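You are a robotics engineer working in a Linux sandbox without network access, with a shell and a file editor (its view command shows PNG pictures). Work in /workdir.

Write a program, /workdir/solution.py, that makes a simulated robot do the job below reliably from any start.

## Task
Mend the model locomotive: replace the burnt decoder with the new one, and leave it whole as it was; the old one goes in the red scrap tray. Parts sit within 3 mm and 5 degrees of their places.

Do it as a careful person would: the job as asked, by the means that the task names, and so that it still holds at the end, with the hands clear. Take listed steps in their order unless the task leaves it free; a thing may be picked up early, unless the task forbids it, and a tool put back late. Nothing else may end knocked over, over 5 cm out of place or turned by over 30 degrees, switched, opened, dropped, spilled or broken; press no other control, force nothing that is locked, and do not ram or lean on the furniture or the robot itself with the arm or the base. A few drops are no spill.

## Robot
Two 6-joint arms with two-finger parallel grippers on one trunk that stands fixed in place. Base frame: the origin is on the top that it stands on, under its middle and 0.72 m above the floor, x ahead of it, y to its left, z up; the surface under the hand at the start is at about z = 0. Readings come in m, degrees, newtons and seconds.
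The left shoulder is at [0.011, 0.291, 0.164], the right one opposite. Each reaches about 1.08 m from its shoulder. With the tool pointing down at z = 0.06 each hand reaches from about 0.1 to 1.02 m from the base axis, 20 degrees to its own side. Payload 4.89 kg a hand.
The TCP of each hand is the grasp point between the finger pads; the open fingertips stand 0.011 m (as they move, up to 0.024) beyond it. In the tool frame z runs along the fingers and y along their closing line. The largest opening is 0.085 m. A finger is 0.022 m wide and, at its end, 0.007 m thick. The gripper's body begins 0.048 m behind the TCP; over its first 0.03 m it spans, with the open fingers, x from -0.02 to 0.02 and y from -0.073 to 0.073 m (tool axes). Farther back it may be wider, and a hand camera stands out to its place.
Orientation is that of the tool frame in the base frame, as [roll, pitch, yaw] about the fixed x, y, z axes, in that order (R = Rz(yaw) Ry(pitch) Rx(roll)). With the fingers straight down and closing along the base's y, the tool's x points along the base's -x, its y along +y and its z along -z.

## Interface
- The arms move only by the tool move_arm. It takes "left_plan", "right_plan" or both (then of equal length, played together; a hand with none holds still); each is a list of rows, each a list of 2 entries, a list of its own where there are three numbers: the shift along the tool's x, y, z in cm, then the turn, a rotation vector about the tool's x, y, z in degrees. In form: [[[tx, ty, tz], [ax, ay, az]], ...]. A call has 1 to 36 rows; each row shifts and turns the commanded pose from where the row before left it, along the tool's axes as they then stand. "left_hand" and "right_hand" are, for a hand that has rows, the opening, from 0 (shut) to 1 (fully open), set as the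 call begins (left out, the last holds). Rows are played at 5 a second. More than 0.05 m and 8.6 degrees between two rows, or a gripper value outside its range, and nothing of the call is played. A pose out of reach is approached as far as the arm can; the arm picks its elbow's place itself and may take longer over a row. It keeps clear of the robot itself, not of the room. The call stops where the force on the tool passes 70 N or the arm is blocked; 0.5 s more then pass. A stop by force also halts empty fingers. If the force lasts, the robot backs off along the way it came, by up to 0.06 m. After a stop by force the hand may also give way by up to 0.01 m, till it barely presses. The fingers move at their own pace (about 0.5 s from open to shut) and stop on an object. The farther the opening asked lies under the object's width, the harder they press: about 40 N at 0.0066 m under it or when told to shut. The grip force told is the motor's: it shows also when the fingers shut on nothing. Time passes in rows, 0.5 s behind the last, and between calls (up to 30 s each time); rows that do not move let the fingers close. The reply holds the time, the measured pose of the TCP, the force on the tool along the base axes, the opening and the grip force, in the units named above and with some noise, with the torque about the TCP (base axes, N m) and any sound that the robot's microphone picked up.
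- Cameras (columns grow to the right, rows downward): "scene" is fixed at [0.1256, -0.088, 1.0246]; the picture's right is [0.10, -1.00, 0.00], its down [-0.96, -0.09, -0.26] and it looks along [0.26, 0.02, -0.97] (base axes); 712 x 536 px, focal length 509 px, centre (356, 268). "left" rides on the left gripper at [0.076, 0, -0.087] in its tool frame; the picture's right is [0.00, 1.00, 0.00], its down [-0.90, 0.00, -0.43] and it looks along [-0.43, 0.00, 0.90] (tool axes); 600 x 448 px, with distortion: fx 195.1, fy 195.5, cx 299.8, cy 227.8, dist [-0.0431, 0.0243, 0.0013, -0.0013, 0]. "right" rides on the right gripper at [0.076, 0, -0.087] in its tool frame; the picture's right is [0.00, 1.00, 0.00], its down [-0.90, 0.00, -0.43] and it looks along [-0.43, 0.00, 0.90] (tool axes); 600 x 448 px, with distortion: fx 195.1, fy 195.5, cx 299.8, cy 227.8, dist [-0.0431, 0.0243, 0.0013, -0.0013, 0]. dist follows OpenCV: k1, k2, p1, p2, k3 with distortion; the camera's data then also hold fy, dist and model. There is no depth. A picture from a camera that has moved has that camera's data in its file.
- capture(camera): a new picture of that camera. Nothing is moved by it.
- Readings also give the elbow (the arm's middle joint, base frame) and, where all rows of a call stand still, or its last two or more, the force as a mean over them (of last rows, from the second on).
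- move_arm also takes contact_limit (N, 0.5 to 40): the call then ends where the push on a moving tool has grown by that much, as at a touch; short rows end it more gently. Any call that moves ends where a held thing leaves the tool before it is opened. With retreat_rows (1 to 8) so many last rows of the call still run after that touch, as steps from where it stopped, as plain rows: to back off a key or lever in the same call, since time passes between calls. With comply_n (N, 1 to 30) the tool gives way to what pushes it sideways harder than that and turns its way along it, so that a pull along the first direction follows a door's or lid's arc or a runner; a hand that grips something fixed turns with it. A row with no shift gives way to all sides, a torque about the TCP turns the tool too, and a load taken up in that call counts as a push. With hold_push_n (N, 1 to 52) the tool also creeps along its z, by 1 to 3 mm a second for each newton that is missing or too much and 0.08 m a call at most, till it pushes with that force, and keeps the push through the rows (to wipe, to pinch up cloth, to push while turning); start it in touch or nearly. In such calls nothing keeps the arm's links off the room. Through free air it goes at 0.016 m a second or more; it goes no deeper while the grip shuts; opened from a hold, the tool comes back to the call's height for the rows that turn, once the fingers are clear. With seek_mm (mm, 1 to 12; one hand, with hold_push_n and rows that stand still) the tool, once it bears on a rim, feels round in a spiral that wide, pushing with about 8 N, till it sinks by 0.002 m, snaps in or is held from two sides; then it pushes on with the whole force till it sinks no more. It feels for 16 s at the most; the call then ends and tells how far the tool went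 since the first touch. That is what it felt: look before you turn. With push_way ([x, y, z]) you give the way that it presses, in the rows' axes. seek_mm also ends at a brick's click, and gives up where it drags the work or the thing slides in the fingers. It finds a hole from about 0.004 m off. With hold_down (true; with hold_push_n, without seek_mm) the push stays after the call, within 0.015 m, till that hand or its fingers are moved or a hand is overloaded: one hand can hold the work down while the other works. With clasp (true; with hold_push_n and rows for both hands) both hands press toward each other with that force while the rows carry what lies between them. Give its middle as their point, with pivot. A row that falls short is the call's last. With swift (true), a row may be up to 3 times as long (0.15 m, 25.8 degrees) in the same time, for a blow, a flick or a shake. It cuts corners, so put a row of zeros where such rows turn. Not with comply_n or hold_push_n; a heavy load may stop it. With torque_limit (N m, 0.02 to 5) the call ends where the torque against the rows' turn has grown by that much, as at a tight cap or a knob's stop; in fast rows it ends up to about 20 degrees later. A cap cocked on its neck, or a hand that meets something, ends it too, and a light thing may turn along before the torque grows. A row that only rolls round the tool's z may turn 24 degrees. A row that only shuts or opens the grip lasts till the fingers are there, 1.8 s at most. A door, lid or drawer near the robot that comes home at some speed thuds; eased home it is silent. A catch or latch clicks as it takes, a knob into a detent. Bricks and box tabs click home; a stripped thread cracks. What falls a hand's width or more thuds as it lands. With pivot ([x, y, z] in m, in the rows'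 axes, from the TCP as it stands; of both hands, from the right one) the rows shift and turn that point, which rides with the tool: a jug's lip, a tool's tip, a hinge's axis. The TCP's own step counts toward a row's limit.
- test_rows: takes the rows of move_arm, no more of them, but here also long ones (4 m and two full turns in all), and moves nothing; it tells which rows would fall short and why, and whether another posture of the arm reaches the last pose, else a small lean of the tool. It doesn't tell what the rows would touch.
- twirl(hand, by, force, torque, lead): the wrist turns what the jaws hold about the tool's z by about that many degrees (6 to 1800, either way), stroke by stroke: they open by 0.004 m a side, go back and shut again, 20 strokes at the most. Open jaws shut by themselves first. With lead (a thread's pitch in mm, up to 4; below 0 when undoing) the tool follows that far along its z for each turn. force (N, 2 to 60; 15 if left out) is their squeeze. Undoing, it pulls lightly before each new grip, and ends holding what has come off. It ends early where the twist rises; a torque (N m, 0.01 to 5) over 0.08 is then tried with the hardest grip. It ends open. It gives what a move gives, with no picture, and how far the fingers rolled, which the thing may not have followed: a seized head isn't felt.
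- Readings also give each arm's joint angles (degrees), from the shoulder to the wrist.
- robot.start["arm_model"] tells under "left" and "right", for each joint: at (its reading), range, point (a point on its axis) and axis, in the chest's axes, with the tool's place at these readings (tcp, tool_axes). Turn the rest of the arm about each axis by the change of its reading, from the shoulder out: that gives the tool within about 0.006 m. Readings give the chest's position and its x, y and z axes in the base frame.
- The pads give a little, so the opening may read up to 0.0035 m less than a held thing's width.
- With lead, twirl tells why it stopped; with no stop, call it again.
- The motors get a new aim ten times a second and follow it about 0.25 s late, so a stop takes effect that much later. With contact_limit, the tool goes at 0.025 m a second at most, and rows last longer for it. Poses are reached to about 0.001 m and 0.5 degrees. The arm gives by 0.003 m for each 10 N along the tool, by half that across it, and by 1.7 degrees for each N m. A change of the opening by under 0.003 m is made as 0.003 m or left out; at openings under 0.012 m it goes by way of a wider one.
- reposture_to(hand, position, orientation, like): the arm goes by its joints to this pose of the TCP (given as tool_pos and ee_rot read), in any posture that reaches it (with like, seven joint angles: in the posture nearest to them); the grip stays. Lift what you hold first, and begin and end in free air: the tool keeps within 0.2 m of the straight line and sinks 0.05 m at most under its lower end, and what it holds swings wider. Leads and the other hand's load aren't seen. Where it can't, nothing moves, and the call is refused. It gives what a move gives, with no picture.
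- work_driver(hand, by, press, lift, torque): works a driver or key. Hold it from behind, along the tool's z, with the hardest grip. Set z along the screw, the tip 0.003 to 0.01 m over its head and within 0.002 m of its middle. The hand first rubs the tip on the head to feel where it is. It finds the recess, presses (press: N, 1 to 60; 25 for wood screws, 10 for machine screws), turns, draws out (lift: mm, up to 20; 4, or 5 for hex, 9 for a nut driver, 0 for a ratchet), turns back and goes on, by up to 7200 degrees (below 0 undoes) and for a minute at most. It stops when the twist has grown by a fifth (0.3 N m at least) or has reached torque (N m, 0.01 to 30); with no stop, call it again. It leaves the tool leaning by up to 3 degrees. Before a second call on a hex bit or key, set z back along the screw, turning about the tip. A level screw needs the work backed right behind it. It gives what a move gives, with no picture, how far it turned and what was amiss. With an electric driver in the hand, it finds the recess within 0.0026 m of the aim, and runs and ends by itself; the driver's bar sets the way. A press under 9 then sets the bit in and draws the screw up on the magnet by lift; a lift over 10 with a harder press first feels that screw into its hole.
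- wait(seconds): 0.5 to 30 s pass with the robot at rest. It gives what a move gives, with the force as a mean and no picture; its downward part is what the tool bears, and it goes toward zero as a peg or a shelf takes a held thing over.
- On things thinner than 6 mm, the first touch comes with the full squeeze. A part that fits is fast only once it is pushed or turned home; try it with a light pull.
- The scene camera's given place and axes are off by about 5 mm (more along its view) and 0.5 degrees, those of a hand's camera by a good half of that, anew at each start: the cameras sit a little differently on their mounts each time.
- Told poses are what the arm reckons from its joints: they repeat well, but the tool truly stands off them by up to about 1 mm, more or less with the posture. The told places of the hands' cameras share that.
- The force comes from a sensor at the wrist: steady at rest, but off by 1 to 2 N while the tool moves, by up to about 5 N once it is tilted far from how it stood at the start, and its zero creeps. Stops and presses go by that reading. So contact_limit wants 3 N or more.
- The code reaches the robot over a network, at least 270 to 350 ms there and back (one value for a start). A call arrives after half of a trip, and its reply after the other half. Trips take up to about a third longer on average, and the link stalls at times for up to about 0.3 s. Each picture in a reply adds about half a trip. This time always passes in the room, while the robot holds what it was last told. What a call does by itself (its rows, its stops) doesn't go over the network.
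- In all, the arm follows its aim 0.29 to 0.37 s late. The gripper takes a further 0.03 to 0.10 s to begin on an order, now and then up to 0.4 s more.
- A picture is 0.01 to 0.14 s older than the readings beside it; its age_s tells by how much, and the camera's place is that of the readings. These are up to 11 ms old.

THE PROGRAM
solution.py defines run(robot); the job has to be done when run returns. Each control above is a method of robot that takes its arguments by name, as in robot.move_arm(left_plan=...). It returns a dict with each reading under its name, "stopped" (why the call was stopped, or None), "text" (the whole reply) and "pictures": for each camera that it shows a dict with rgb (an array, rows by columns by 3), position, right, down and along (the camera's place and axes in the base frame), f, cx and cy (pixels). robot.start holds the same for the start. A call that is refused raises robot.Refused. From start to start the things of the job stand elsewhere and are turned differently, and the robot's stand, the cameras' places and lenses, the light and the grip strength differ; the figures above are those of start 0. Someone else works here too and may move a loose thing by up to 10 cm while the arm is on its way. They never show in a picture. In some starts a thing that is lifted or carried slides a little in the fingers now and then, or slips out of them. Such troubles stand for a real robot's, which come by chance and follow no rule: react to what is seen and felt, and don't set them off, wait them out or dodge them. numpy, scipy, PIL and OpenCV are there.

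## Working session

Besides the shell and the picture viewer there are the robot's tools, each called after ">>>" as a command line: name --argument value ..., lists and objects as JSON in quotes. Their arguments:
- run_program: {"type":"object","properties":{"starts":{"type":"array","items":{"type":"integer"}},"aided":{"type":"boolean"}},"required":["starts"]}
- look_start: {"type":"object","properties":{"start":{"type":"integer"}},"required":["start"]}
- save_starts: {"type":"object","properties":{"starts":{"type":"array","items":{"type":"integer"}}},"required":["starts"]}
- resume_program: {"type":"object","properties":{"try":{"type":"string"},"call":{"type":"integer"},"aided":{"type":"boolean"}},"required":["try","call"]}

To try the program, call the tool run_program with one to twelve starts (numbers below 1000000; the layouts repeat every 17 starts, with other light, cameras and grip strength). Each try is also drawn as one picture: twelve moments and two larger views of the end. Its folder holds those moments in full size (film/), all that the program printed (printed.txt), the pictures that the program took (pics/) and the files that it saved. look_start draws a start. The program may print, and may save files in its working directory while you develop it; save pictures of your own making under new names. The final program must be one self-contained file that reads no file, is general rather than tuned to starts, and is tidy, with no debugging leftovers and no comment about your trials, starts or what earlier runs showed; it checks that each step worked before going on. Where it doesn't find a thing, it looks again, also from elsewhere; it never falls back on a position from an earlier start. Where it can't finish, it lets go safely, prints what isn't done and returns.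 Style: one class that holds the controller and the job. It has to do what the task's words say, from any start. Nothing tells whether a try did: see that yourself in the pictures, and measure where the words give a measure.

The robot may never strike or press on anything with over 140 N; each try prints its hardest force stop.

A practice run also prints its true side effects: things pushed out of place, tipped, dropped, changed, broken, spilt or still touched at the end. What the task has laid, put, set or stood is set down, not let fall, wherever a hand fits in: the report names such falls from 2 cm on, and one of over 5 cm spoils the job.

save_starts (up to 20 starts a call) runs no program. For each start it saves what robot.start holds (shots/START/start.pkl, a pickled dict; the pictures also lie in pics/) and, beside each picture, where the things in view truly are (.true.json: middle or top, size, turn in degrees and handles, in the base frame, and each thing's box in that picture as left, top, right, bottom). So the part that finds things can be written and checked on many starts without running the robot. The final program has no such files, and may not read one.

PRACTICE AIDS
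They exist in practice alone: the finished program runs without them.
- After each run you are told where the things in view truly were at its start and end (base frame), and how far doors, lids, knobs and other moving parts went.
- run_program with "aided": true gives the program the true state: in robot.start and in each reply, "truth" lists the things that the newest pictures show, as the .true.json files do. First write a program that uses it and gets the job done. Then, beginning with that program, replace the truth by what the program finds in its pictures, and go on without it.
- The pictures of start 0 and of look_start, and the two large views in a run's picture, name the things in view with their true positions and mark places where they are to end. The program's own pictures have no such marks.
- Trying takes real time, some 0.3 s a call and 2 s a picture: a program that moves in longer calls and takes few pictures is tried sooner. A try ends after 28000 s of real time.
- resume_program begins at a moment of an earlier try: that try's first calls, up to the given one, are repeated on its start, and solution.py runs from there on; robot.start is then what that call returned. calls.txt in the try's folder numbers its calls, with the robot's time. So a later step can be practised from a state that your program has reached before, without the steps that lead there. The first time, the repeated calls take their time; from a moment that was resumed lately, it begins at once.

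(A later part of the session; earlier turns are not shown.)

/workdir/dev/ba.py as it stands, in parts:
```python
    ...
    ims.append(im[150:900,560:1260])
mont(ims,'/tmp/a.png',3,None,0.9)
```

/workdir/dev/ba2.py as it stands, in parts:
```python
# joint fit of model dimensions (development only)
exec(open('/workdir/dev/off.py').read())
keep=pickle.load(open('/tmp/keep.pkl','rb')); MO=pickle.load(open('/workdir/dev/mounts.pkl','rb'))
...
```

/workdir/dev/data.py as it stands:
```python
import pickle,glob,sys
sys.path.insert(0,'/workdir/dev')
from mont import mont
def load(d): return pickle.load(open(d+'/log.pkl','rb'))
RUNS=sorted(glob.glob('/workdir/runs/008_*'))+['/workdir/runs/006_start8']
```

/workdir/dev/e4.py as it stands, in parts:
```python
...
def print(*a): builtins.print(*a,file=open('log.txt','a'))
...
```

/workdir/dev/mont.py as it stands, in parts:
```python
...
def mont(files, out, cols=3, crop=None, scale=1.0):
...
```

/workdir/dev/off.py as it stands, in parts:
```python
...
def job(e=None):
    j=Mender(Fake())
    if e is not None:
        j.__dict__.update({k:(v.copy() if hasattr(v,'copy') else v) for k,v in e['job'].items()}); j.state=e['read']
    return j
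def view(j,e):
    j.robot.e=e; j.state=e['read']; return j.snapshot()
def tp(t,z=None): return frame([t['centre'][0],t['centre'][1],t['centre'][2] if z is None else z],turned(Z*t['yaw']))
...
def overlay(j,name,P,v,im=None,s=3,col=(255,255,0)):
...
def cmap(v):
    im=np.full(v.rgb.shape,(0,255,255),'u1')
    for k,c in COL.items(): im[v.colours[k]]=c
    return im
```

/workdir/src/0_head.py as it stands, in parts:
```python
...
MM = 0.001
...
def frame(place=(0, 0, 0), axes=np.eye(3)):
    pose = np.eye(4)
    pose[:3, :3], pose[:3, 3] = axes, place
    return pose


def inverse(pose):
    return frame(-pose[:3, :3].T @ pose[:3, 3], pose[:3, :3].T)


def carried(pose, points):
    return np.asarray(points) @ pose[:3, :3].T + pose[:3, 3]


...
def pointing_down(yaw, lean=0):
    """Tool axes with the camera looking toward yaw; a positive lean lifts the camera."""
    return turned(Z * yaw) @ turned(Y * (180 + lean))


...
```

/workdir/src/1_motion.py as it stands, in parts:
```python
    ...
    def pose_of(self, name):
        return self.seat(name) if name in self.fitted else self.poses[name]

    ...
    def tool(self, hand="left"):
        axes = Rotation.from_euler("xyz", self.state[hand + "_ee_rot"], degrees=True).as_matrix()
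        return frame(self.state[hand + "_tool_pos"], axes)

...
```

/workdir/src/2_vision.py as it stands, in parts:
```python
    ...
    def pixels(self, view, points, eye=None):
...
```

```bash
cd /workdir && cat > dev/lg.sh <<'EOF'
#!/bin/bash
# condensed log: lg.sh rundir [first last]
grep -v 'look_at \[.*= v' /workdir/runs/$1/log.txt | sed -e 's/stopped in row \([0-9]*\) (left hand): the force on the tool changed by as much as was asked; the commanded pose now lies on the row.s line, as far along as the tool got/touch r\1/' -e 's/ (0\.[0-9]s)//' -e 's/, /,/g' -e 's/recognise/rec/' -e 's/ decoder//g' | cut -c1-200 | sed -n "${2:-1},${3:-400}p"
EOF
chmod +x dev/lg.sh; dev/lg.sh 009_start9 14 125
```

```text
 calibrate  = None [ 3.25  0.58 -3.26 -0.13 -0.   -0.03][250.1,81.1,0.0]h-29.9t0.0 (3.2s)
 43.0 #14 > search new
  rec new [v5] = True [293.3,-194.3,9.8]h30.3t7.2 TRUE [0.294,-0.197,0.009] -144.0 0
49.6 #16 > take_hood_off 
 49.6 #16 > examine chassis 1
  rec chassis [v6] = True [250.4,80.9,0.0]h-29.9t0.0 TRUE [0.251,0.08,0.056] -30.0 0
 best_grip hood = grip([-0.0,0.0,9.7]h180.0t180.0 [0. 0. 0.] o0.052 c0.00) 
 54.6 #18 > pick hood grip([-0.0,0.0,9.7]h180.0t180.0 [0. 0. 0.] o0.052 c0.00)
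  confirm chassis v7 = None [250.7,80.9,0.0]h-29.9t0.0 TRUE [0.251,0.08,0.056] -30.0 0
      #29 76.9 {'left_hand': 0.0} ['heard: pop'] [0.2713,0.0688,0.0813] [0.4,-2.1,0.2] 0.04
 pick hood grip([-0.0,0.0,9.7]h180.0t180.0 [0. 0. 0.] o0.052 c0.00) = None [ 0.06  0.22 10.2 ] TRUE [0.272,0.069,0.112] -30.0 0
 81.4 #31 > set_down list270
  check_load v9 = True [-0.34  0.39 11.39] [-0.   0.6  0.5] world [272.5,69.3,105.2]h-30.2t0.4 TRUE [0.272,0.069,0.112] -30.0 0
  check_load v10 = True [ 0.24  0.36 12.11] [-0.   1.9  0.4] world [279.3,219.4,52.9]h-40.0t1.3 TRUE [0.279,0.22,0.06] -40.0 1
      #35 91.9 {'contact_limit': 4} ["touch r21"] [0.28,0.22,0.0307] [0.2,0.4,0.8] 0.04
  feel_down [279.6,219.8,31.1]h140.4t178.1 0.01 = -0.0004123 
  91.9 #35 > let_go 
 96.3 #37 > examine hood 1
  rec hood [v11] = True [279.9,220.5,17.9]h-39.7t0.2 TRUE [0.28,0.221,0.025] -40.0 0
98.8 #39 > scrap_old_decoder 
 98.8 #39 > examine chassis 1
  rec chassis [v12] = True [250.5,80.2,0.0]h-30.0t0.0 TRUE [0.251,0.08,0.056] -30.0 0
 best_grip old = grip([-0.0,0.0,18.1]h180.0t180.0 [0. 0. 0.] o0.030 c0.25) 
 102.8 #41 > pick old grip([-0.0,0.0,18.1]h180.0t180.0 [0. 0. 0.] o0.030 c0.25)
  confirm chassis v13 = None [251.0,80.3,0.0]h-30.0t0.0 TRUE [0.251,0.08,0.056] -30.0 0
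      #53 124.4 {} ['heard: pop'] [0.2928,0.0573,0.0975] [-0.1,0.4,-0.1] 0.018
 pick old grip([-0.0,0.0,18.1]h180.0t180.0 [0. 0. 0.] o0.030 c0.25) = None [ 0.68 -0.67 18.  ] TRUE [0.292,0.058,0.099] -30.0 1
 126.3 #54 > examine tray 1
  rec tray [v15] = True [460.8,-282.7,0.0]h-92.5t0.0 TRUE [0.457,-0.283,0.013] -94.0 0
 131.5 #56 > set_down list216 tray
  check_load v16 = False [ 0.68 -0.67 18.  ] [-0.1  0.5  0. ] world [461.3,-285.3,112.4]h-30.2t9.7 TRUE [0.462,-0.285,0.108] -30.0 10
  confirm tray v17 = None [460.8,-282.7,0.0]h-92.5t0.0 TRUE [0.457,-0.283,0.013] -94.0 0
  check_load v17 = True [-2.21 -0.56 27.71] [-0.1  3.   0. ] world [460.4,-283.4,42.6]h-122.5t17.4 TRUE [0.463,-0.282,0.049] -122.0 14
  feel_down [459.4,-286.1,44.8]h57.5t168.0 0.01 = -0.009136 
  143.9 #60 > let_go 
 148.2 #62 > examine old 2
  rec old [v18] = True [463.7,-278.8,13.1]h-119.7t6.2 TRUE [0.465,-0.279,0.013] -122.0 0
  rec old [v18,v19] = True [464.4,-278.1,16.2]h-121.9t1.0 TRUE [0.465,-0.279,0.013] -122.0 0
156.6 #66 > fit_new_decoder 
 156.6 #66 > examine new 3
  rec new [v20] = True [292.4,-196.1,10.1]h36.0t1.7 TRUE [0.294,-0.197,0.009] -144.0 0
  rec new [v20,v21] = True [293.2,-196.5,11.8]h36.9t2.1 TRUE [0.294,-0.197,0.009] -144.0 0
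   rec old [v22] = False [464.4,-278.1,16.2]h-121.9t1.0 TRUE [0.465,-0.279,0.013] -122.0 0
  rec new [v20,v21,v22] = True [293.3,-196.6,12.1]h36.4t3.0 TRUE [0.294,-0.197,0.009] -144.0 0 (1.0s)
 read_label [v20,v21,v22] = 0.8109 
 best_grip new = grip([-0.0,0.0,16.0]h180.0t180.0 [0. 0. 0.] o0.030 c0.01) 
 178.1 #73 > pick new grip([-0.0,0.0,16.0]h180.0t180.0 [0. 0. 0.] o0.030 c0.01)
  rec old [v23] = False [464.4,-278.1,16.2]h-121.9t1.0 TRUE [0.465,-0.279,0.013] -122.0 0
  confirm new v23 = None [292.8,-196.7,12.1]h-144.1t3.0 TRUE [0.294,-0.197,0.009] -144.0 0
 pick new grip([-0.0,0.0,16.0]h180.0t180.0 [0. 0. 0.] o0.030 c0.01) = None [ 0.57 -0.05 16.06] TRUE [0.293,-0.197,0.044] -144.0 2
 205.5 #86 > press_home new 0.02 0
  rec old [v25] = True [464.5,-281.3,17.0]h-44.5t113.6 TRUE [0.465,-0.279,0.013] -122.0 0
  check_load v25 = True [ 1.000e-02 -5.000e-02  1.741e+01] [ 0.2  2.3 -0. ] world [292.4,-196.8,45.8]h-144.2t3.1 TRUE [0.293,-0.197,0.044] -144.0 2
  check_load v26 = True [-1.06  0.45 18.66] [0.2 1.3 0. ] world [292.7,56.0,86.3]h-30.1t0.8 TRUE [0.292,0.056,0.085] -30.0 1
  confirm chassis v26 = None [251.2,80.4,0.0]h-29.9t0.0 TRUE [0.251,0.08,0.056] -30.0 0
  check_load v27 = True [-1.29  0.55 19.1 ] [ 0.2  1.  -0. ] world [292.1,56.8,78.5]h-30.1t0.7 TRUE [0.291,0.057,0.077] -30.0 1
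      #98 228.4 {'contact_limit': 4} ["touch r14"] [0.2907,0.0571,0.0857] [0.1,0.0,1.3] 0.018
  feel_down [290.2,57.2,86.1]h150.1t178.9 0.004 = -0.0003664 
      #99 231.0 {'hold_push_n': 26} ['heard: snap'] [0.2907,0.0571,0.0844] [-5.4,4.7,24.8] 0.018
  231.0 #99 > let_go 
 235.7 #101 > check_seated new
  235.7 #101 > examine new 2
   rec new [v28] = False [292.4,56.9,65.3]h-29.7t0.2 TRUE [0.292,0.057,0.064] -30.0 0
   rec new [v28] = False [292.4,56.9,65.3]h-29.7t0.2 TRUE [0.292,0.057,0.064] -30.0 0
   238.5 #103 > search new
    rec new [v29] = False [292.4,56.9,65.3]h-29.7t0.2 TRUE [0.292,0.057,0.064] -30.0 0
     rec old [v30] = False [464.5,-281.3,17.0]h-44.5t113.6 TRUE [0.465,-0.279,0.013] -122.0 0
    rec new [v30] = False [292.4,56.9,65.3]h-29.7t0.2 TRUE [0.292,0.057,0.064] -30.0 0
    rec new [v31] = False [292.4,56.9,65.3]h-29.7t0.2 TRUE [0.292,0.057,0.064] -30.0 0
     rec old [v32] = False [464.5,-281.3,17.0]h-44.5t113.6 TRUE [0.465,-0.279,0.013] -122.0 0
    rec new [v32] = True [284.0,154.2,18.3]h-94.1t17.9 TRUE [0.292,0.057,0.064] -30.0 0
   rec new [v33] = True [330.2,22.9,21.1]h-43.1t27.4 TRUE [0.292,0.057,0.064] -30.0 0
   rec new [v33,v34] = True [291.2,56.6,66.3]h-29.2t2.3 TRUE [0.292,0.057,0.064] -30.0 0
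268.7 #115 > put_hood_on 
 268.7 #115 > examine hood 2
  rec hood [v35] = True [281.5,217.0,13.6]h-38.9t2.0 TRUE [0.28,0.221,0.025] -40.0 0
      TRUTH moved engine hood [0.28,0.221,0.025] -40.0 -> [0.344,0.294,0.025] -39.0 0
  rec hood [v35,v36] = False [281.5,217.0,13.6]h-38.9t2.0 TRUE [0.344,0.294,0.025] -39.0 0 (1.1s)
  rec hood [v36] = True [343.6,294.5,20.7]h-38.9t3.3 TRUE [0.344,0.294,0.025] -39.0 0
  rec hood [v36,v37] = True [343.5,294.7,19.4]h-39.0t0.9 TRUE [0.344,0.294,0.025] -39.0 0
 best_grip hood = grip([-0.0,0.0,9.7]h180.0t180.0 [0. 0. 0.] o0.052 c0.00) 
 285.6 #121 > pick hood grip([-0.0,0.0,9.7]h180.0t180.0 [0. 0. 0.] o0.052 c0.00)
  confirm hood v38 = None [343.7,294.7,19.4]h-39.1t0.9 TRUE [0.344,0.294,0.025] -39.0 0
 pick hood grip([-0.0,0.0,9.7]h180.0t180.0 [0. 0. 0.] o0.052 c0.00) = None [-0.69  0.16 10.04] TRUE [0.345,0.295,0.059] -39.0 0
 310.3 #134 > press_home hood 0.075 0.0015
  check_load v40 = True [-1.93  0.24 12.17] [-0.1  2.5 -0. ] world [345.5,294.3,51.8]h-39.3t1.4 TRUE [0.345,0.295,0.059] -39.0 0
  check_load v41 = True [-1.98  0.26 12.03] [-0.1  2.7 -0. ] world [272.5,67.5,145.8]h-29.7t0.2 TRUE [0.272,0.068,0.153] -30.0 1
  confirm chassis v41 = None [250.8,80.9,0.0]h-29.9t0.0 TRUE [0.251,0.08,0.056] -30.0 0
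  check_load v42 = True [-1.98  0.18 11.15] [-0.1  1.5 -0.1] world [274.3,67.6,84.3]h-29.6t1.3 TRUE [0.274,0.068,0.091] -30.0 2
      #146 335.3 {'contact_limit': 4} ["touch r13"] [0.2699,0.0693,0.0827] [0.0,0.0,1.2] 0.04
  feel_down [269.7,69.9,82.1]h150.0t178.5 0.004 = 0.0006072 
      #147 337.9 {'hold_push_n': 26} ['heard: snap'] [0.27,0.0694,0.0812] [-5.6,4.4,25.3] 0.04
  337.9 #147 > let_go 
 342.6 #149 > check_seated hood
  342.6 #149 > examine hood 2
   rec hood [v43] = True [295.8,47.9,35.9]h-29.0t3.2 TRUE [0.272,0.068,0.077] -30.0 0
   !! look_at [0.296,0.048,0.036] 0.16 hood [v43]: RuntimeError there is no clear place to look from
345.1 #151 > back_off 
348.4 #152 > put_hood_on 
 348.4 #152 > examine hood 2
  !! look_at [0.296,0.048,0.036] 0.16 hood []: RuntimeError there is no clear place to look from
348.4 #152 > back_off 
350.9 #153 > put_hood_on 
 350.9 #153 > examine hood 2
  !! look_at [0.296,0.048,0.036] 0.16 hood []: RuntimeError there is no clear place to look from
350.9 #153 > back_off 
353.5 #154 > put_hood_on 
 353.5 #154 > examine hood 2
  !! look_at [0.296,0.048,0.036] 0.16 hood []: RuntimeError there is no clear place to look from
353.5 #154 > back_off 
356.1 #155 > put_hood_on 
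 356.1 #155 > examine hood 2
```

```bash
cd /workdir && cat > dev/pv.py <<'EOF'
# pv.py rundir v1,v2,.. [name] [-c] : montage of logged pictures with the believed pose of a thing drawn
exec(open('/workdir/dev/off.py').read())
L=load('/workdir/runs/'+sys.argv[1]); name=sys.argv[3] if len(sys.argv)>3 and sys.argv[3][0]!='-' else None
ims=[]
for k in map(int,sys.argv[2].split(',')):
    e=L[k]; j=job(e); v=view(j,e); im=v.rgb.astype('u1')
    if name:
        P=j.tool()@j.in_hand if j.held==name else j.pose_of(name); c=j.pixels(v,P[:3,3]).astype(int); r=int(0.045/np.linalg.norm(P[:3,3]-v.told[:3,3])*195*(2 if name in('hood','chassis','tray') else 1))
        cut=lambda a,s=1: cv2.resize(cv2.getRectSubPix(a,(2*r*s,2*r*s),(float(c[0]*s),float(c[1]*s))),(400,400),interpolation=cv2.INTER_CUBIC)
        ims.append(cut(im))
        if '-o' in sys.argv: ims.append(cut(overlay(j,name,P,v),3))
        if '-c' in sys.argv: ims.append(cut(cmap(v)))
    else:
        ims.append(im)
        if '-c' in sys.argv: ims.append(cmap(v))
mont(ims,'/tmp/a.png',4 if name else 3 if '-c' not in sys.argv else 2)
EOF
python3 dev/pv.py 009_start7 18,19,20,21,22,23 "old decoder" -c
```

```text
(no output)
```

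View /tmp/a.png

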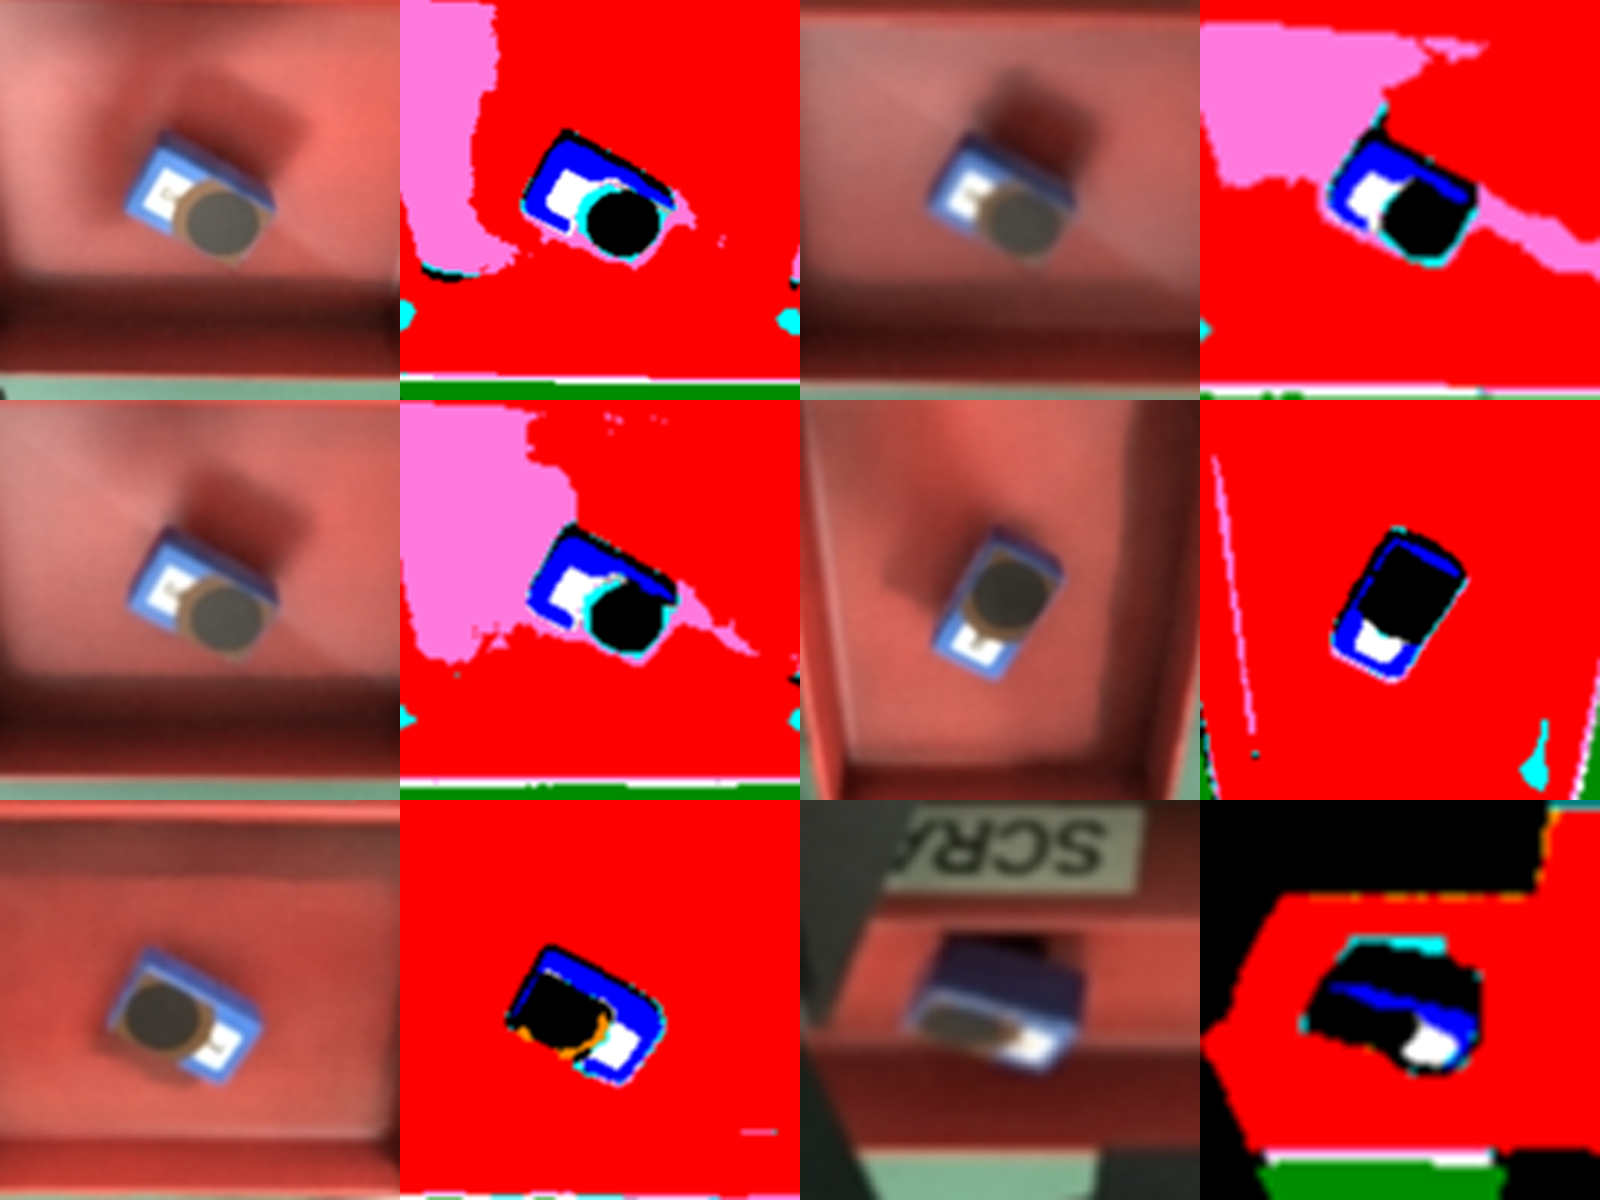

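```bash
cd /workdir && python3 dev/pv.py 009_start9 16,17,25,26 "old decoder" -c -o >/dev/null; cp /tmp/a.png /tmp/b.png; cat > /tmp/t2.py <<'EOF'
exec(open('/workdir/dev/off.py').read())
ims=[]
for r,ks in (('009_start9',(16,17,27,28)),('009_start7',(16,30,31,11)),('009_start0',(16,17,18,19))):
    L=load('/workdir/runs/'+r)
    for k in ks:
        e=L[k]; j=job(e); v=view(j,e); im=v.rgb.astype('u1')
        ims.append(cv2.resize(im[130:330,200:400],(400,400),interpolation=cv2.INTER_CUBIC))
mont(ims,'/tmp/a.png',4)
EOF
python3 /tmp/t2.py
```

```text
(no output)
```

View /tmp/a.png

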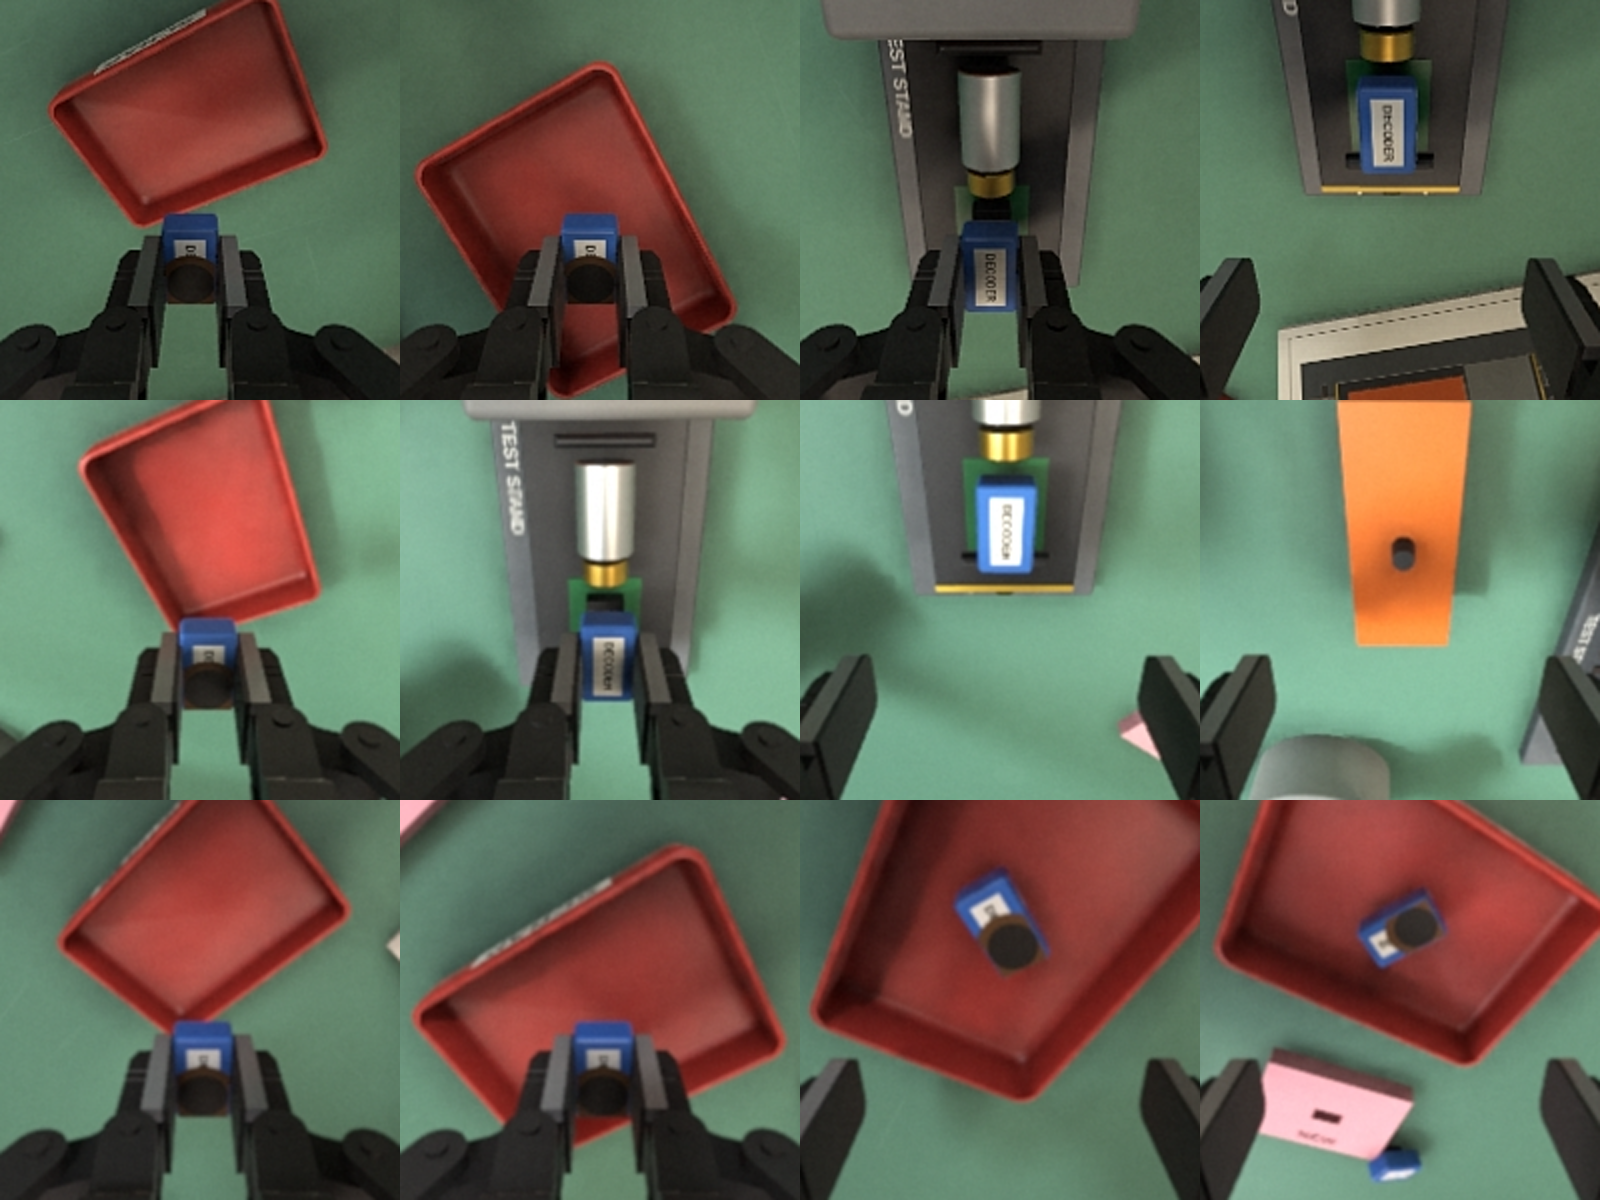

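```bash
cd /workdir && head -45 runs/009_start7/calls.txt | cut -c1-160 | tail -32; dev/lg.sh 009_start1 14 140 | grep -v 'rec .*chassis' | head -90
```

```text
14 44.2 s capture
15 49.8 s move_arm
16 50.2 s capture
17 54.6 s move_arm
18 54.9 s capture
19 63.6 s move_arm
20 63.9 s capture
21 65.9 s move_arm
22 67.5 s move_arm
23 69.1 s move_arm
24 72.1 s move_arm
25 73.8 s move_arm
26 75.4 s move_arm
27 77.0 s move_arm
28 77.3 s capture
29 79.6 s move_arm
30 82.2 s move_arm
31 84.2 s move_arm
32 84.7 s capture
33 89.5 s move_arm
34 89.9 s capture
35 95.4 s move_arm
36 97.5 s move_arm
37 99.9 s move_arm
38 102.5 s move_arm
39 102.8 s capture
40 106.5 s move_arm
41 106.9 s capture
42 110.5 s move_arm
43 110.9 s capture
44 113.0 s move_arm
45 114.7 s move_arm
 calibrate  = None [ 2.28 -2.66  5.33 -0.44  0.15  0.  ][219.3,-86.2,0.0]h-95.2t0.0 (2.9s)
 42.7 #14 > search new
  rec new [v5] = True [312.0,-235.1,13.1]h-160.5t7.3 TRUE [0.313,-0.236,0.009] -165.0 0
56.3 #17 > take_hood_off 
 56.3 #17 > examine chassis 1
 best_grip hood = grip([-0.0,0.0,9.7]h180.0t180.0 [0. 0. 0.] o0.052 c0.00) 
 60.6 #19 > pick hood grip([-0.0,0.0,9.7]h180.0t180.0 [0. 0. 0.] o0.052 c0.00)
  confirm chassis v7 = None [219.6,-86.2,0.0]h-95.2t0.0 TRUE [0.22,-0.087,0.056] -95.0 0
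      #31 86.0 {} ['heard: pop'] [0.2187,-0.1109,0.0927] [-0.2,-0.2,-0.3] 0.04
 pick hood grip([-0.0,0.0,9.7]h180.0t180.0 [0. 0. 0.] o0.052 c0.00) = None [ 0.27 -0.73  9.6 ] TRUE [0.218,-0.111,0.111] -95.0 0
 88.0 #32 > set_down list270
  check_load v9 = True [-0.49 -0.62  9.35] [ 0.  -0.3  0.5] world [216.8,-110.7,105.7]h-95.3t0.4 TRUE [0.218,-0.111,0.111] -95.0 0
  check_load v10 = True [ 0.5  -0.46  9.35] [ 0.1 -0.6  0.6] world [161.2,121.2,54.8]h-100.0t0.2 TRUE [0.162,0.12,0.06] -100.0 1
      #36 99.7 {'contact_limit': 4} ["touch r20"] [0.1604,0.1185,0.0292] [0.0,-0.1,1.7] 0.04
  feel_down [160.3,119.3,28.3]h80.6t179.4 0.01 = 0.0008571 
  99.7 #36 > let_go 
 104.2 #38 > examine hood 1
  rec hood [v11] = True [160.0,118.8,18.1]h-99.8t0.2 TRUE [0.161,0.118,0.025] -100.0 0
106.8 #40 > scrap_old_decoder 
 106.8 #40 > examine chassis 1
 best_grip old = grip([-0.0,0.0,18.1]h180.0t180.0 [0. 0. 0.] o0.030 c0.25) 
 110.9 #42 > pick old grip([-0.0,0.0,18.1]h180.0t180.0 [0. 0. 0.] o0.030 c0.25)
  confirm chassis v13 = None [219.4,-86.4,0.0]h-95.3t0.0 TRUE [0.22,-0.087,0.056] -95.0 0
      #53 131.1 {'left_hand': 0.0} ['heard: pop'] [0.2158,-0.1328,0.0852] [0.1,-0.3,1.0] 0.0181
 pick old grip([-0.0,0.0,18.1]h180.0t180.0 [0. 0. 0.] o0.030 c0.25) = None [-0.04  0.58 17.7 ] TRUE [0.215,-0.135,0.099] -95.0 0
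 135.8 #55 > examine tray 1
  rec tray [v15] = True [400.2,-258.7,0.0]h91.2t0.0 TRUE [0.4,-0.258,0.013] -91.0 0
 139.9 #57 > set_down list216 tray
  check_load v16 = False [-0.04  0.58 17.7 ] [-0.1 -0.3 -0.3] world [401.0,-271.7,112.3]h-95.1t10.4 TRUE [0.401,-0.273,0.109] -95.0 10
  confirm tray v17 = None [400.2,-258.7,0.0]h91.2t0.0 TRUE [0.4,-0.258,0.013] -91.0 0
  check_load v17 = False [-0.04  0.58 17.7 ] [-0.1 -0.3 -0.3] world [400.2,-259.4,51.1]h-88.8t0.2 TRUE [0.4,-0.26,0.048] -89.0 0
      #61 149.7 {'contact_limit': 4} ["touch r22"] [0.3995,-0.2589,0.0343] [0.1,0.1,1.2] 0.0181
  feel_down [399.6,-258.8,33.7]h90.9t179.7 0.01 = 0.0006 
  149.7 #61 > let_go 
 154.1 #63 > examine old 2
  rec old [v18] = True [398.3,-259.6,12.7]h-90.3t3.5 TRUE [0.4,-0.26,0.013] -89.0 0
  rec old [v18,v19] = False [398.3,-259.6,12.7]h-90.3t3.5 TRUE [0.4,-0.26,0.013] -89.0 0
  rec old [v19] = True [399.6,-258.9,16.9]h-88.7t25.2 TRUE [0.4,-0.26,0.013] -89.0 0
  rec old [v19,v20] = False [399.6,-258.9,16.9]h-88.7t25.2 TRUE [0.4,-0.26,0.013] -89.0 0
  rec old [v20] = True [398.3,-259.3,13.4]h-90.3t2.8 TRUE [0.4,-0.26,0.013] -89.0 0
  rec old [v20,v21] = False [398.3,-259.3,13.4]h-90.3t2.8 TRUE [0.4,-0.26,0.013] -89.0 0
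  rec old [v21] = True [400.5,-258.8,19.0]h-91.6t29.9 TRUE [0.4,-0.26,0.013] -89.0 0
  rec old [v21,v22] = False [400.5,-258.8,19.0]h-91.6t29.9 TRUE [0.4,-0.26,0.013] -89.0 0
  rec old [v22] = True [398.0,-259.1,13.7]h-91.0t7.5 TRUE [0.4,-0.26,0.013] -89.0 0
  rec old [v22,v23] = False [398.0,-259.1,13.7]h-91.0t7.5 TRUE [0.4,-0.26,0.013] -89.0 0
  rec old [v23] = True [395.9,-257.0,10.1]h-83.8t25.2 TRUE [0.4,-0.26,0.013] -89.0 0
 !! examine old 2: RuntimeError the old could not be measured
187.1 #75 > back_off 
190.8 #76 > scrap_old_decoder 
 190.8 #76 > examine old 3
  rec old [v24] = True [397.0,-258.3,12.8]h-80.7t26.1 TRUE [0.4,-0.26,0.013] -89.0 0
  rec old [v24,v25] = False [397.0,-258.3,12.8]h-80.7t26.1 TRUE [0.4,-0.26,0.013] -89.0 0
  rec old [v25] = True [399.3,-257.7,13.5]h-87.7t0.4 TRUE [0.4,-0.26,0.013] -89.0 0
  rec old [v25,v26] = True [399.0,-258.6,15.2]h-88.9t0.4 TRUE [0.4,-0.26,0.013] -89.0 0
  rec old [v25,v26,v27] = True [399.0,-258.7,15.2]h-89.0t0.9 TRUE [0.4,-0.26,0.013] -89.0 0
 best_grip old = grip([-0.0,0.0,16.0]h180.0t180.0 [0. 0. 0.] o0.030 c0.00) 
 217.1 #85 > pick old grip([-0.0,0.0,16.0]h180.0t180.0 [0. 0. 0.] o0.030 c0.00)
  confirm old v28 = None [398.7,-259.3,15.2]h-89.2t0.9 TRUE [0.4,-0.26,0.013] -89.0 0
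 pick old grip([-0.0,0.0,16.0]h180.0t180.0 [0. 0. 0.] o0.030 c0.00) = None [ 0.59  0.11 16.07] TRUE [0.399,-0.259,0.049] -89.0 1
 243.2 #98 > examine tray 1
  rec tray [v30] = True [399.1,-258.0,0.0]h89.1t0.0 TRUE [0.4,-0.258,0.013] -91.0 0
 245.8 #100 > set_down list216 tray
  check_load v31 = True [ 7.500e-01 -1.000e-02  1.748e+01] [-0.2  2.4 -0.1] world [399.6,-262.7,112.0]h-89.0t7.8 TRUE [0.4,-0.263,0.112] -89.0 11
  confirm tray v32 = None [399.1,-258.0,0.0]h89.1t0.0 TRUE [0.4,-0.258,0.013] -91.0 0
  check_load v32 = True [ 0.32 -0.18 16.74] [-0.2 -0.3 -0.2] world [398.9,-258.9,51.4]h-91.0t2.8 TRUE [0.4,-0.259,0.05] -91.0 4
      #104 256.2 {'contact_limit': 4} ["touch r25"] [0.3987,-0.2586,0.031] [0.3,-0.3,1.6] 0.0181
  feel_down [399.3,-258.4,32.7]h88.9t179.7 0.01 = -0.001737 
  256.2 #104 > let_go 
 260.6 #106 > examine old 2
  rec old [v33] = True [397.2,-257.8,14.2]h-92.1t5.0 TRUE [0.399,-0.258,0.013] -91.0 0
  rec old [v33,v34] = False [397.2,-257.8,14.2]h-92.1t5.0 TRUE [0.399,-0.258,0.013] -91.0 0
  rec old [v34] = False [397.2,-257.8,14.2]h-92.1t5.0 TRUE [0.399,-0.258,0.013] -91.0 0
  269.1 #110 > search old
   rec old [v35] = True [399.9,-257.3,21.0]h-89.7t28.2 TRUE [0.399,-0.258,0.013] -91.0 0
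  rec old [v36] = False [399.9,-257.3,21.0]h-89.7t28.2 TRUE [0.399,-0.258,0.013] -91.0 0
  rec old [v36] = False [399.9,-257.3,21.0]h-89.7t28.2 TRUE [0.399,-0.258,0.013] -91.0 0
  276.5 #114 > search old
   rec old [v37] = True [394.8,-257.1,12.1]h-95.2t39.7 TRUE [0.399,-0.258,0.013] -91.0 0
  rec old [v38] = True [396.8,-256.8,15.2]h-84.6t24.7 TRUE [0.399,-0.258,0.013] -91.0 0
  rec old [v38,v39] = False [396.8,-256.8,15.2]h-84.6t24.7 TRUE [0.399,-0.258,0.013] -91.0 0
  rec old [v39] = True [397.0,-254.8,10.7]h-93.0t1.9 TRUE [0.399,-0.258,0.013] -91.0 0
  rec old [v39,v40] = True [397.7,-257.7,15.7]h-91.2t1.6 TRUE [0.399,-0.258,0.013] -91.0 0
301.8 #123 > fit_new_decoder 
 301.8 #123 > examine new 3
  rec new [v41] = True [311.3,-234.7,9.7]h-164.6t2.2 TRUE [0.313,-0.236,0.009] -165.0 0
  rec new [v41,v42] = True [312.0,-235.1,10.9]h-165.3t0.8 TRUE [0.313,-0.236,0.009] -165.0 0
   rec old [v43] = False [397.7,-257.7,15.7]h-91.2t1.6 TRUE [0.399,-0.258,0.013] -91.0 0
  rec new [v41,v42,v43] = True [311.9,-235.1,11.0]h-165.4t0.1 TRUE [0.313,-0.236,0.009] -165.0 0
 read_label [v41,v42,v43] = 1.307 
 best_grip new = grip([-0.0,0.0,16.0]h180.0t180.0 [0. 0. 0.] o0.026 c0.00) 
```

```bash
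cd /workdir && dev/lg.sh 009_start0 14 140 | grep -v 'rec .*chassis' | sed -n '28,85p'
```

```text
 130.5 #56 > set_down list216 tray
  check_load v16 = True [ 0.13  0.28 18.28] [ 0.1 -0.8  0. ] world [445.6,-239.8,109.9]h-54.1t10.4 TRUE [0.446,-0.241,0.107] -54.0 10
  confirm tray v17 = None [438.4,-232.0,0.0]h78.6t0.0 TRUE [0.44,-0.233,0.013] -101.0 0
  check_load v17 = True [ 0.15  0.45 18.35] [ 0.1 -1.4  0.1] world [438.7,-232.2,51.2]h-41.6t0.8 TRUE [0.438,-0.232,0.048] -41.0 1
      #60 140.4 {'contact_limit': 4} ["touch r23"] [0.4391,-0.2325,0.0344] [0.1,-0.2,0.2] 0.0179
  feel_down [438.5,-232.7,34.3]h138.7t178.6 0.01 = 6.122e-05 
  140.4 #60 > let_go 
 144.8 #62 > examine old 2
  rec old [v18] = True [438.2,-232.9,13.1]h-42.7t6.0 TRUE [0.438,-0.232,0.013] -41.0 0
  rec old [v18,v19] = True [438.3,-231.6,15.8]h-42.2t1.6 TRUE [0.438,-0.232,0.013] -41.0 0
153.7 #66 > fit_new_decoder 
 153.7 #66 > examine new 3
  rec new [v20] = True [281.3,-281.1,12.6]h-107.3t22.3 TRUE [0.282,-0.28,0.011] 72.0 23
  rec new [v20,v21] = True [281.4,-280.9,13.2]h-107.6t22.6 TRUE [0.282,-0.28,0.011] 72.0 23
  rec new [v20,v21,v22] = True [281.3,-280.7,13.1]h-107.7t23.1 TRUE [0.282,-0.28,0.011] 72.0 23
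 read_label [v20,v21,v22] = 1.073 
 best_grip new = None 
 best_grip new list270 = grip([9.1,0.0,15.7]h180.0t150.0 [ 0. 30.  0.] o0.030 c0.28) 
 175.5 #73 > pick new grip([9.1,0.0,15.7]h180.0t150.0 [ 0. 30.  0.] o0.030 c0.28)
  confirm new v23 = None [281.4,-281.0,13.1]h72.4t23.1 TRUE [0.282,-0.28,0.011] 72.0 23
 pick new grip([9.1,0.0,15.7]h180.0t150.0 [ 0. 30.  0.] o0.030 c0.28) = None [-0.58  0.42 18.76] TRUE [0.282,-0.28,0.046] 73.0 24
 202.0 #86 > set_down list270
  check_load v25 = True [-0.17  0.25 18.5 ] [  0.1 -28.3   0.2] world [281.2,-281.4,48.1]h72.5t21.6 TRUE [0.282,-0.28,0.046] 73.0 24
  check_load v26 = True [-0.4   0.21 18.41] [  0.1 -28.5   0.1] world [200.1,-260.2,47.3]h80.1t0.2 TRUE [0.2,-0.26,0.044] 80.0 3
      #90 211.3 {'contact_limit': 4} ["touch r22"] [0.2015,-0.2512,0.0284] [-0.1,-0.2,0.0] 0.0179
  feel_down [201.7,-251.7,28.4]h-99.9t151.5 0.01 = 3.186e-05 
  211.3 #90 > let_go 
 215.7 #92 > examine new 3
  rec new [v27] = True [199.8,-258.8,12.2]h80.2t1.1 TRUE [0.2,-0.259,0.009] 80.0 0
  rec new [v27,v28] = True [199.9,-258.4,11.7]h80.2t0.8 TRUE [0.2,-0.259,0.009] 80.0 0
  rec new [v27,v28,v29] = True [199.9,-258.5,11.6]h80.3t0.9 TRUE [0.2,-0.259,0.009] 80.0 0
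 read_label [v27,v28,v29] = 1.09 
 best_grip new = grip([-0.0,0.0,16.0]h180.0t180.0 [0. 0. 0.] o0.030 c0.00) 
 230.5 #98 > pick new grip([-0.0,0.0,16.0]h180.0t180.0 [0. 0. 0.] o0.030 c0.00)
  confirm new v30 = None [199.9,-258.1,11.6]h80.2t0.9 TRUE [0.2,-0.259,0.009] 80.0 0
 pick new grip([-0.0,0.0,16.0]h180.0t180.0 [0. 0. 0.] o0.030 c0.00) = None [ 0.4  -0.42 16.38] TRUE [0.199,-0.259,0.045] 80.0 1
 260.2 #111 > press_home new 0.02 0
  check_load v32 = True [ 0.06 -0.09 16.33] [ 0.1 -1.   0.3] world [199.6,-258.0,46.9]h80.2t0.7 TRUE [0.199,-0.259,0.044] 80.0 1
  check_load v33 = True [ 1.07  0.03 16.94] [ 0.2 -1.3  0.1] world [307.5,-62.1,87.4]h-54.1t0.4 TRUE [0.307,-0.062,0.085] -54.0 1
  confirm chassis v33 = None [280.0,-25.6,0.0]h-54.4t0.0 TRUE [0.28,-0.026,0.056] -54.0 0
  check_load v34 = True [ 1.96  0.29 15.58] [ 0.2 -0.7  0.1] world [307.2,-63.2,80.9]h-54.6t0.4 TRUE [0.307,-0.064,0.078] -55.0 1
      #123 282.3 {'contact_limit': 4} ["touch r8"] [0.3089,-0.0659,0.088] [0.3,0.4,-0.3] 0.0179
  feel_down [308.3,-65.8,82.6]h125.6t179.3 0.004 = 0.005447 
      #124 286.0 {'hold_push_n': 26,'seek_mm': 3} ['the left tool went since the first touch: [-0.0006,0.0007,-0.0054]','heard: snap','stopped in row 8 (left hand): it sank and bears again,or is held 
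  286.0 #124 > let_go 
 290.4 #126 > check_seated new
  290.4 #126 > examine new 2
   rec new [v35] = False [307.1,-63.2,67.4]h-54.5t0.4 TRUE [0.307,-0.064,0.064] -55.0 0
   rec new [v35] = False [307.1,-63.2,67.4]h-54.5t0.4 TRUE [0.307,-0.064,0.064] -55.0 0
   293.2 #128 > search new
    rec new [v36] = False [307.1,-63.2,67.4]h-54.5t0.4 TRUE [0.307,-0.064,0.064] -55.0 0
    rec new [v37] = False [307.1,-63.2,67.4]h-54.5t0.4 TRUE [0.307,-0.064,0.064] -55.0 0
    rec new [v38] = False [307.1,-63.2,67.4]h-54.5t0.4 TRUE [0.307,-0.064,0.064] -55.0 0
    !! look_at [0.439,-0.233,0.015] 0.22 new: RuntimeError there is no clear place to look from
305.2 #134 > back_off 
308.7 #135 > fit_new_decoder 
 308.7 #135 > examine new 3
  rec new [v39] = False [307.1,-63.2,67.4]h-54.5t0.4 TRUE [0.307,-0.064,0.064] -55.0 0
```

```bash
cd /workdir && cat > /tmp/t3.py <<'EOF'
exec(open('/workdir/dev/off.py').read())
import matplotlib; matplotlib.use('Agg')
EOF
python3 /tmp/t3.py 2>&1 | tail -1; cat > /tmp/t3.py <<'EOF'
exec(open('/workdir/dev/off.py').read())
def hsv(rgb):
    smooth = cv2.GaussianBlur(rgb, (3, 3), 0.6).astype(np.float32)
    for _ in range(2):
        hue, saturation, value = cv2.split(cv2.cvtColor(smooth, cv2.COLOR_RGB2HSV))
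        green = (hue > 110) & (hue < 192) & (saturation > 0.14) & (value > 35)
        if green.mean() > 0.05:
            smooth *= np.float32([101, 140, 119]) / np.median(smooth[green], 0)
    return np.dstack([hue,saturation,value])
pts=dict(label=[(-9.5,y,6) for y in(-3,3)]+[(-7,y,6) for y in(-3.5,3.5)],top=[(-13,0,6),(-8,7,6),(-8,-7,6)],burn=[(6,0,6.5),(8,2,6.5),(4,-2,6.5)],
 sidep=[(x,8.8,0) for x in(-8,0,8)],sidem=[(x,-8.8,0) for x in(-8,0,8)],endp=[(14.8,y,0) for y in(-4,0,4)],endm=[(-14.8,y,0) for y in(-4,0,4)])
nrm=dict(label=Z,top=Z,burn=Z,sidep=Y,sidem=-Y,endp=X,endm=-X)
for r in sorted(glob.glob('/workdir/runs/009_*')):
    L=load(r); n=0
    for k,e in enumerate(L):
        j=job(e); t=e['truth'].get('burnt decoder')
        if not t or 'old decoder' in j.fitted: continue
        if j.held=='old decoder': P=j.tool()@frame([0,0,0.018],pointing_down(0))
        elif t['tilt']<2: P=tp(t,0.016)
        else: continue
        v=view(j,e); o=carried(inverse(P),v.told[:3,3])
        if np.linalg.norm(o)>0.17: continue
        H=hsv(v.rgb.astype('u1')); s=''
        for name,p in pts.items():
            p=np.array(p)*MM
            if (o-p[0])@nrm[name]/np.linalg.norm(o)<0.25: continue
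            u=j.pixels(v,carried(P,p)).round().astype(int).clip(0,[599,447]); m=np.median(H[u[:,1],u[:,0]],0); s+=f' {name} {m[0]:.0f},{m[1]:.2f},{m[2]:.0f}'
        print(r[-7:],k,j.held and 'H' or '-',s); n+=1
        if n>6: break
EOF
python3 /tmp/t3.py
```

```text
ModuleNotFoundError: No module named 'matplotlib'
_start0 15 H  label 184,0.02,191 top 221,0.66,123 burn 30,0.17,38 endm 222,0.67,156
_start0 16 H  label 191,0.02,190 top 221,0.67,122 burn 28,0.18,38 endm 222,0.67,158
_start0 17 H  label 224,0.02,148 top 221,0.63,99 burn 24,0.15,27 endm 221,0.71,156
_start0 18 -  label 157,0.05,266 top 222,0.62,203 burn 17,0.14,50 endm 251,0.46,110
_start0 19 -  label 122,0.09,206 top 229,0.51,135 burn 21,0.08,49 sidep 249,0.44,85
_start0 20 -  label 109,0.05,47 top 109,0.05,47 burn 140,0.28,137 sidem 140,0.28,137 endm 109,0.05,47
_start1 15 H  label 58,0.03,189 top 220,0.63,115 burn 32,0.23,30 endm 224,0.60,123
_start1 16 H  label 131,0.02,192 top 221,0.65,114 burn 21,0.18,28 endm 225,0.62,124
_start1 17 H  label 43,0.04,204 top 221,0.67,119 burn 32,0.25,21 endm 223,0.65,153
_start1 18 -  label 29,0.05,226 top 221,0.63,183 burn 22,0.20,44 endm 230,0.59,120
_start1 19 -  label 123,0.04,253 top 222,0.53,197 burn 22,0.08,76 sidep 324,0.52,57
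_start1 20 -  label 172,0.04,224 top 221,0.60,177 burn 21,0.19,42 endm 228,0.61,132
_start1 21 -  label 121,0.10,274 top 222,0.52,197 burn 18,0.07,75 sidep 324,0.52,58
_start7 15 H  label 33,0.07,115 top 220,0.65,70 burn 32,0.15,31 endm 225,0.53,104
_start7 16 H  label 34,0.07,115 top 220,0.64,71 burn 36,0.15,32 endm 226,0.53,105
_start7 17 H  label 35,0.06,141 top 221,0.61,88 burn 40,0.14,24 endm 237,0.44,98
_start7 18 -  label 217,0.08,226 top 219,0.56,197 burn 32,0.05,79 sidep 241,0.39,94
_start7 20 -  label 223,0.10,240 top 220,0.52,208 burn 21,0.05,74 sidep 242,0.38,92
_start7 21 -  label 220,0.10,215 top 234,0.41,170 burn 35,0.13,41 endp 294,0.39,65
_start7 22 -  label 224,0.06,212 top 225,0.52,180 burn 29,0.18,50 sidem 244,0.44,121
_start9 15 H  label 150,0.29,94 top 222,0.65,109 burn 27,0.20,40 endm 222,0.64,134
_start9 16 H  label 148,0.30,95 top 221,0.66,109 burn 21,0.22,39 endm 221,0.64,136
_start9 17 H  label 178,0.26,115 top 223,0.58,112 burn 17,0.17,20 endm 222,0.67,171
_start9 18 -  label 122,0.06,222 top 221,0.59,156 burn 20,0.14,43 endm 269,0.46,60
_start9 19 -  label 257,0.04,224 top 223,0.55,157 burn 4,0.09,61 sidep 306,0.46,45
```

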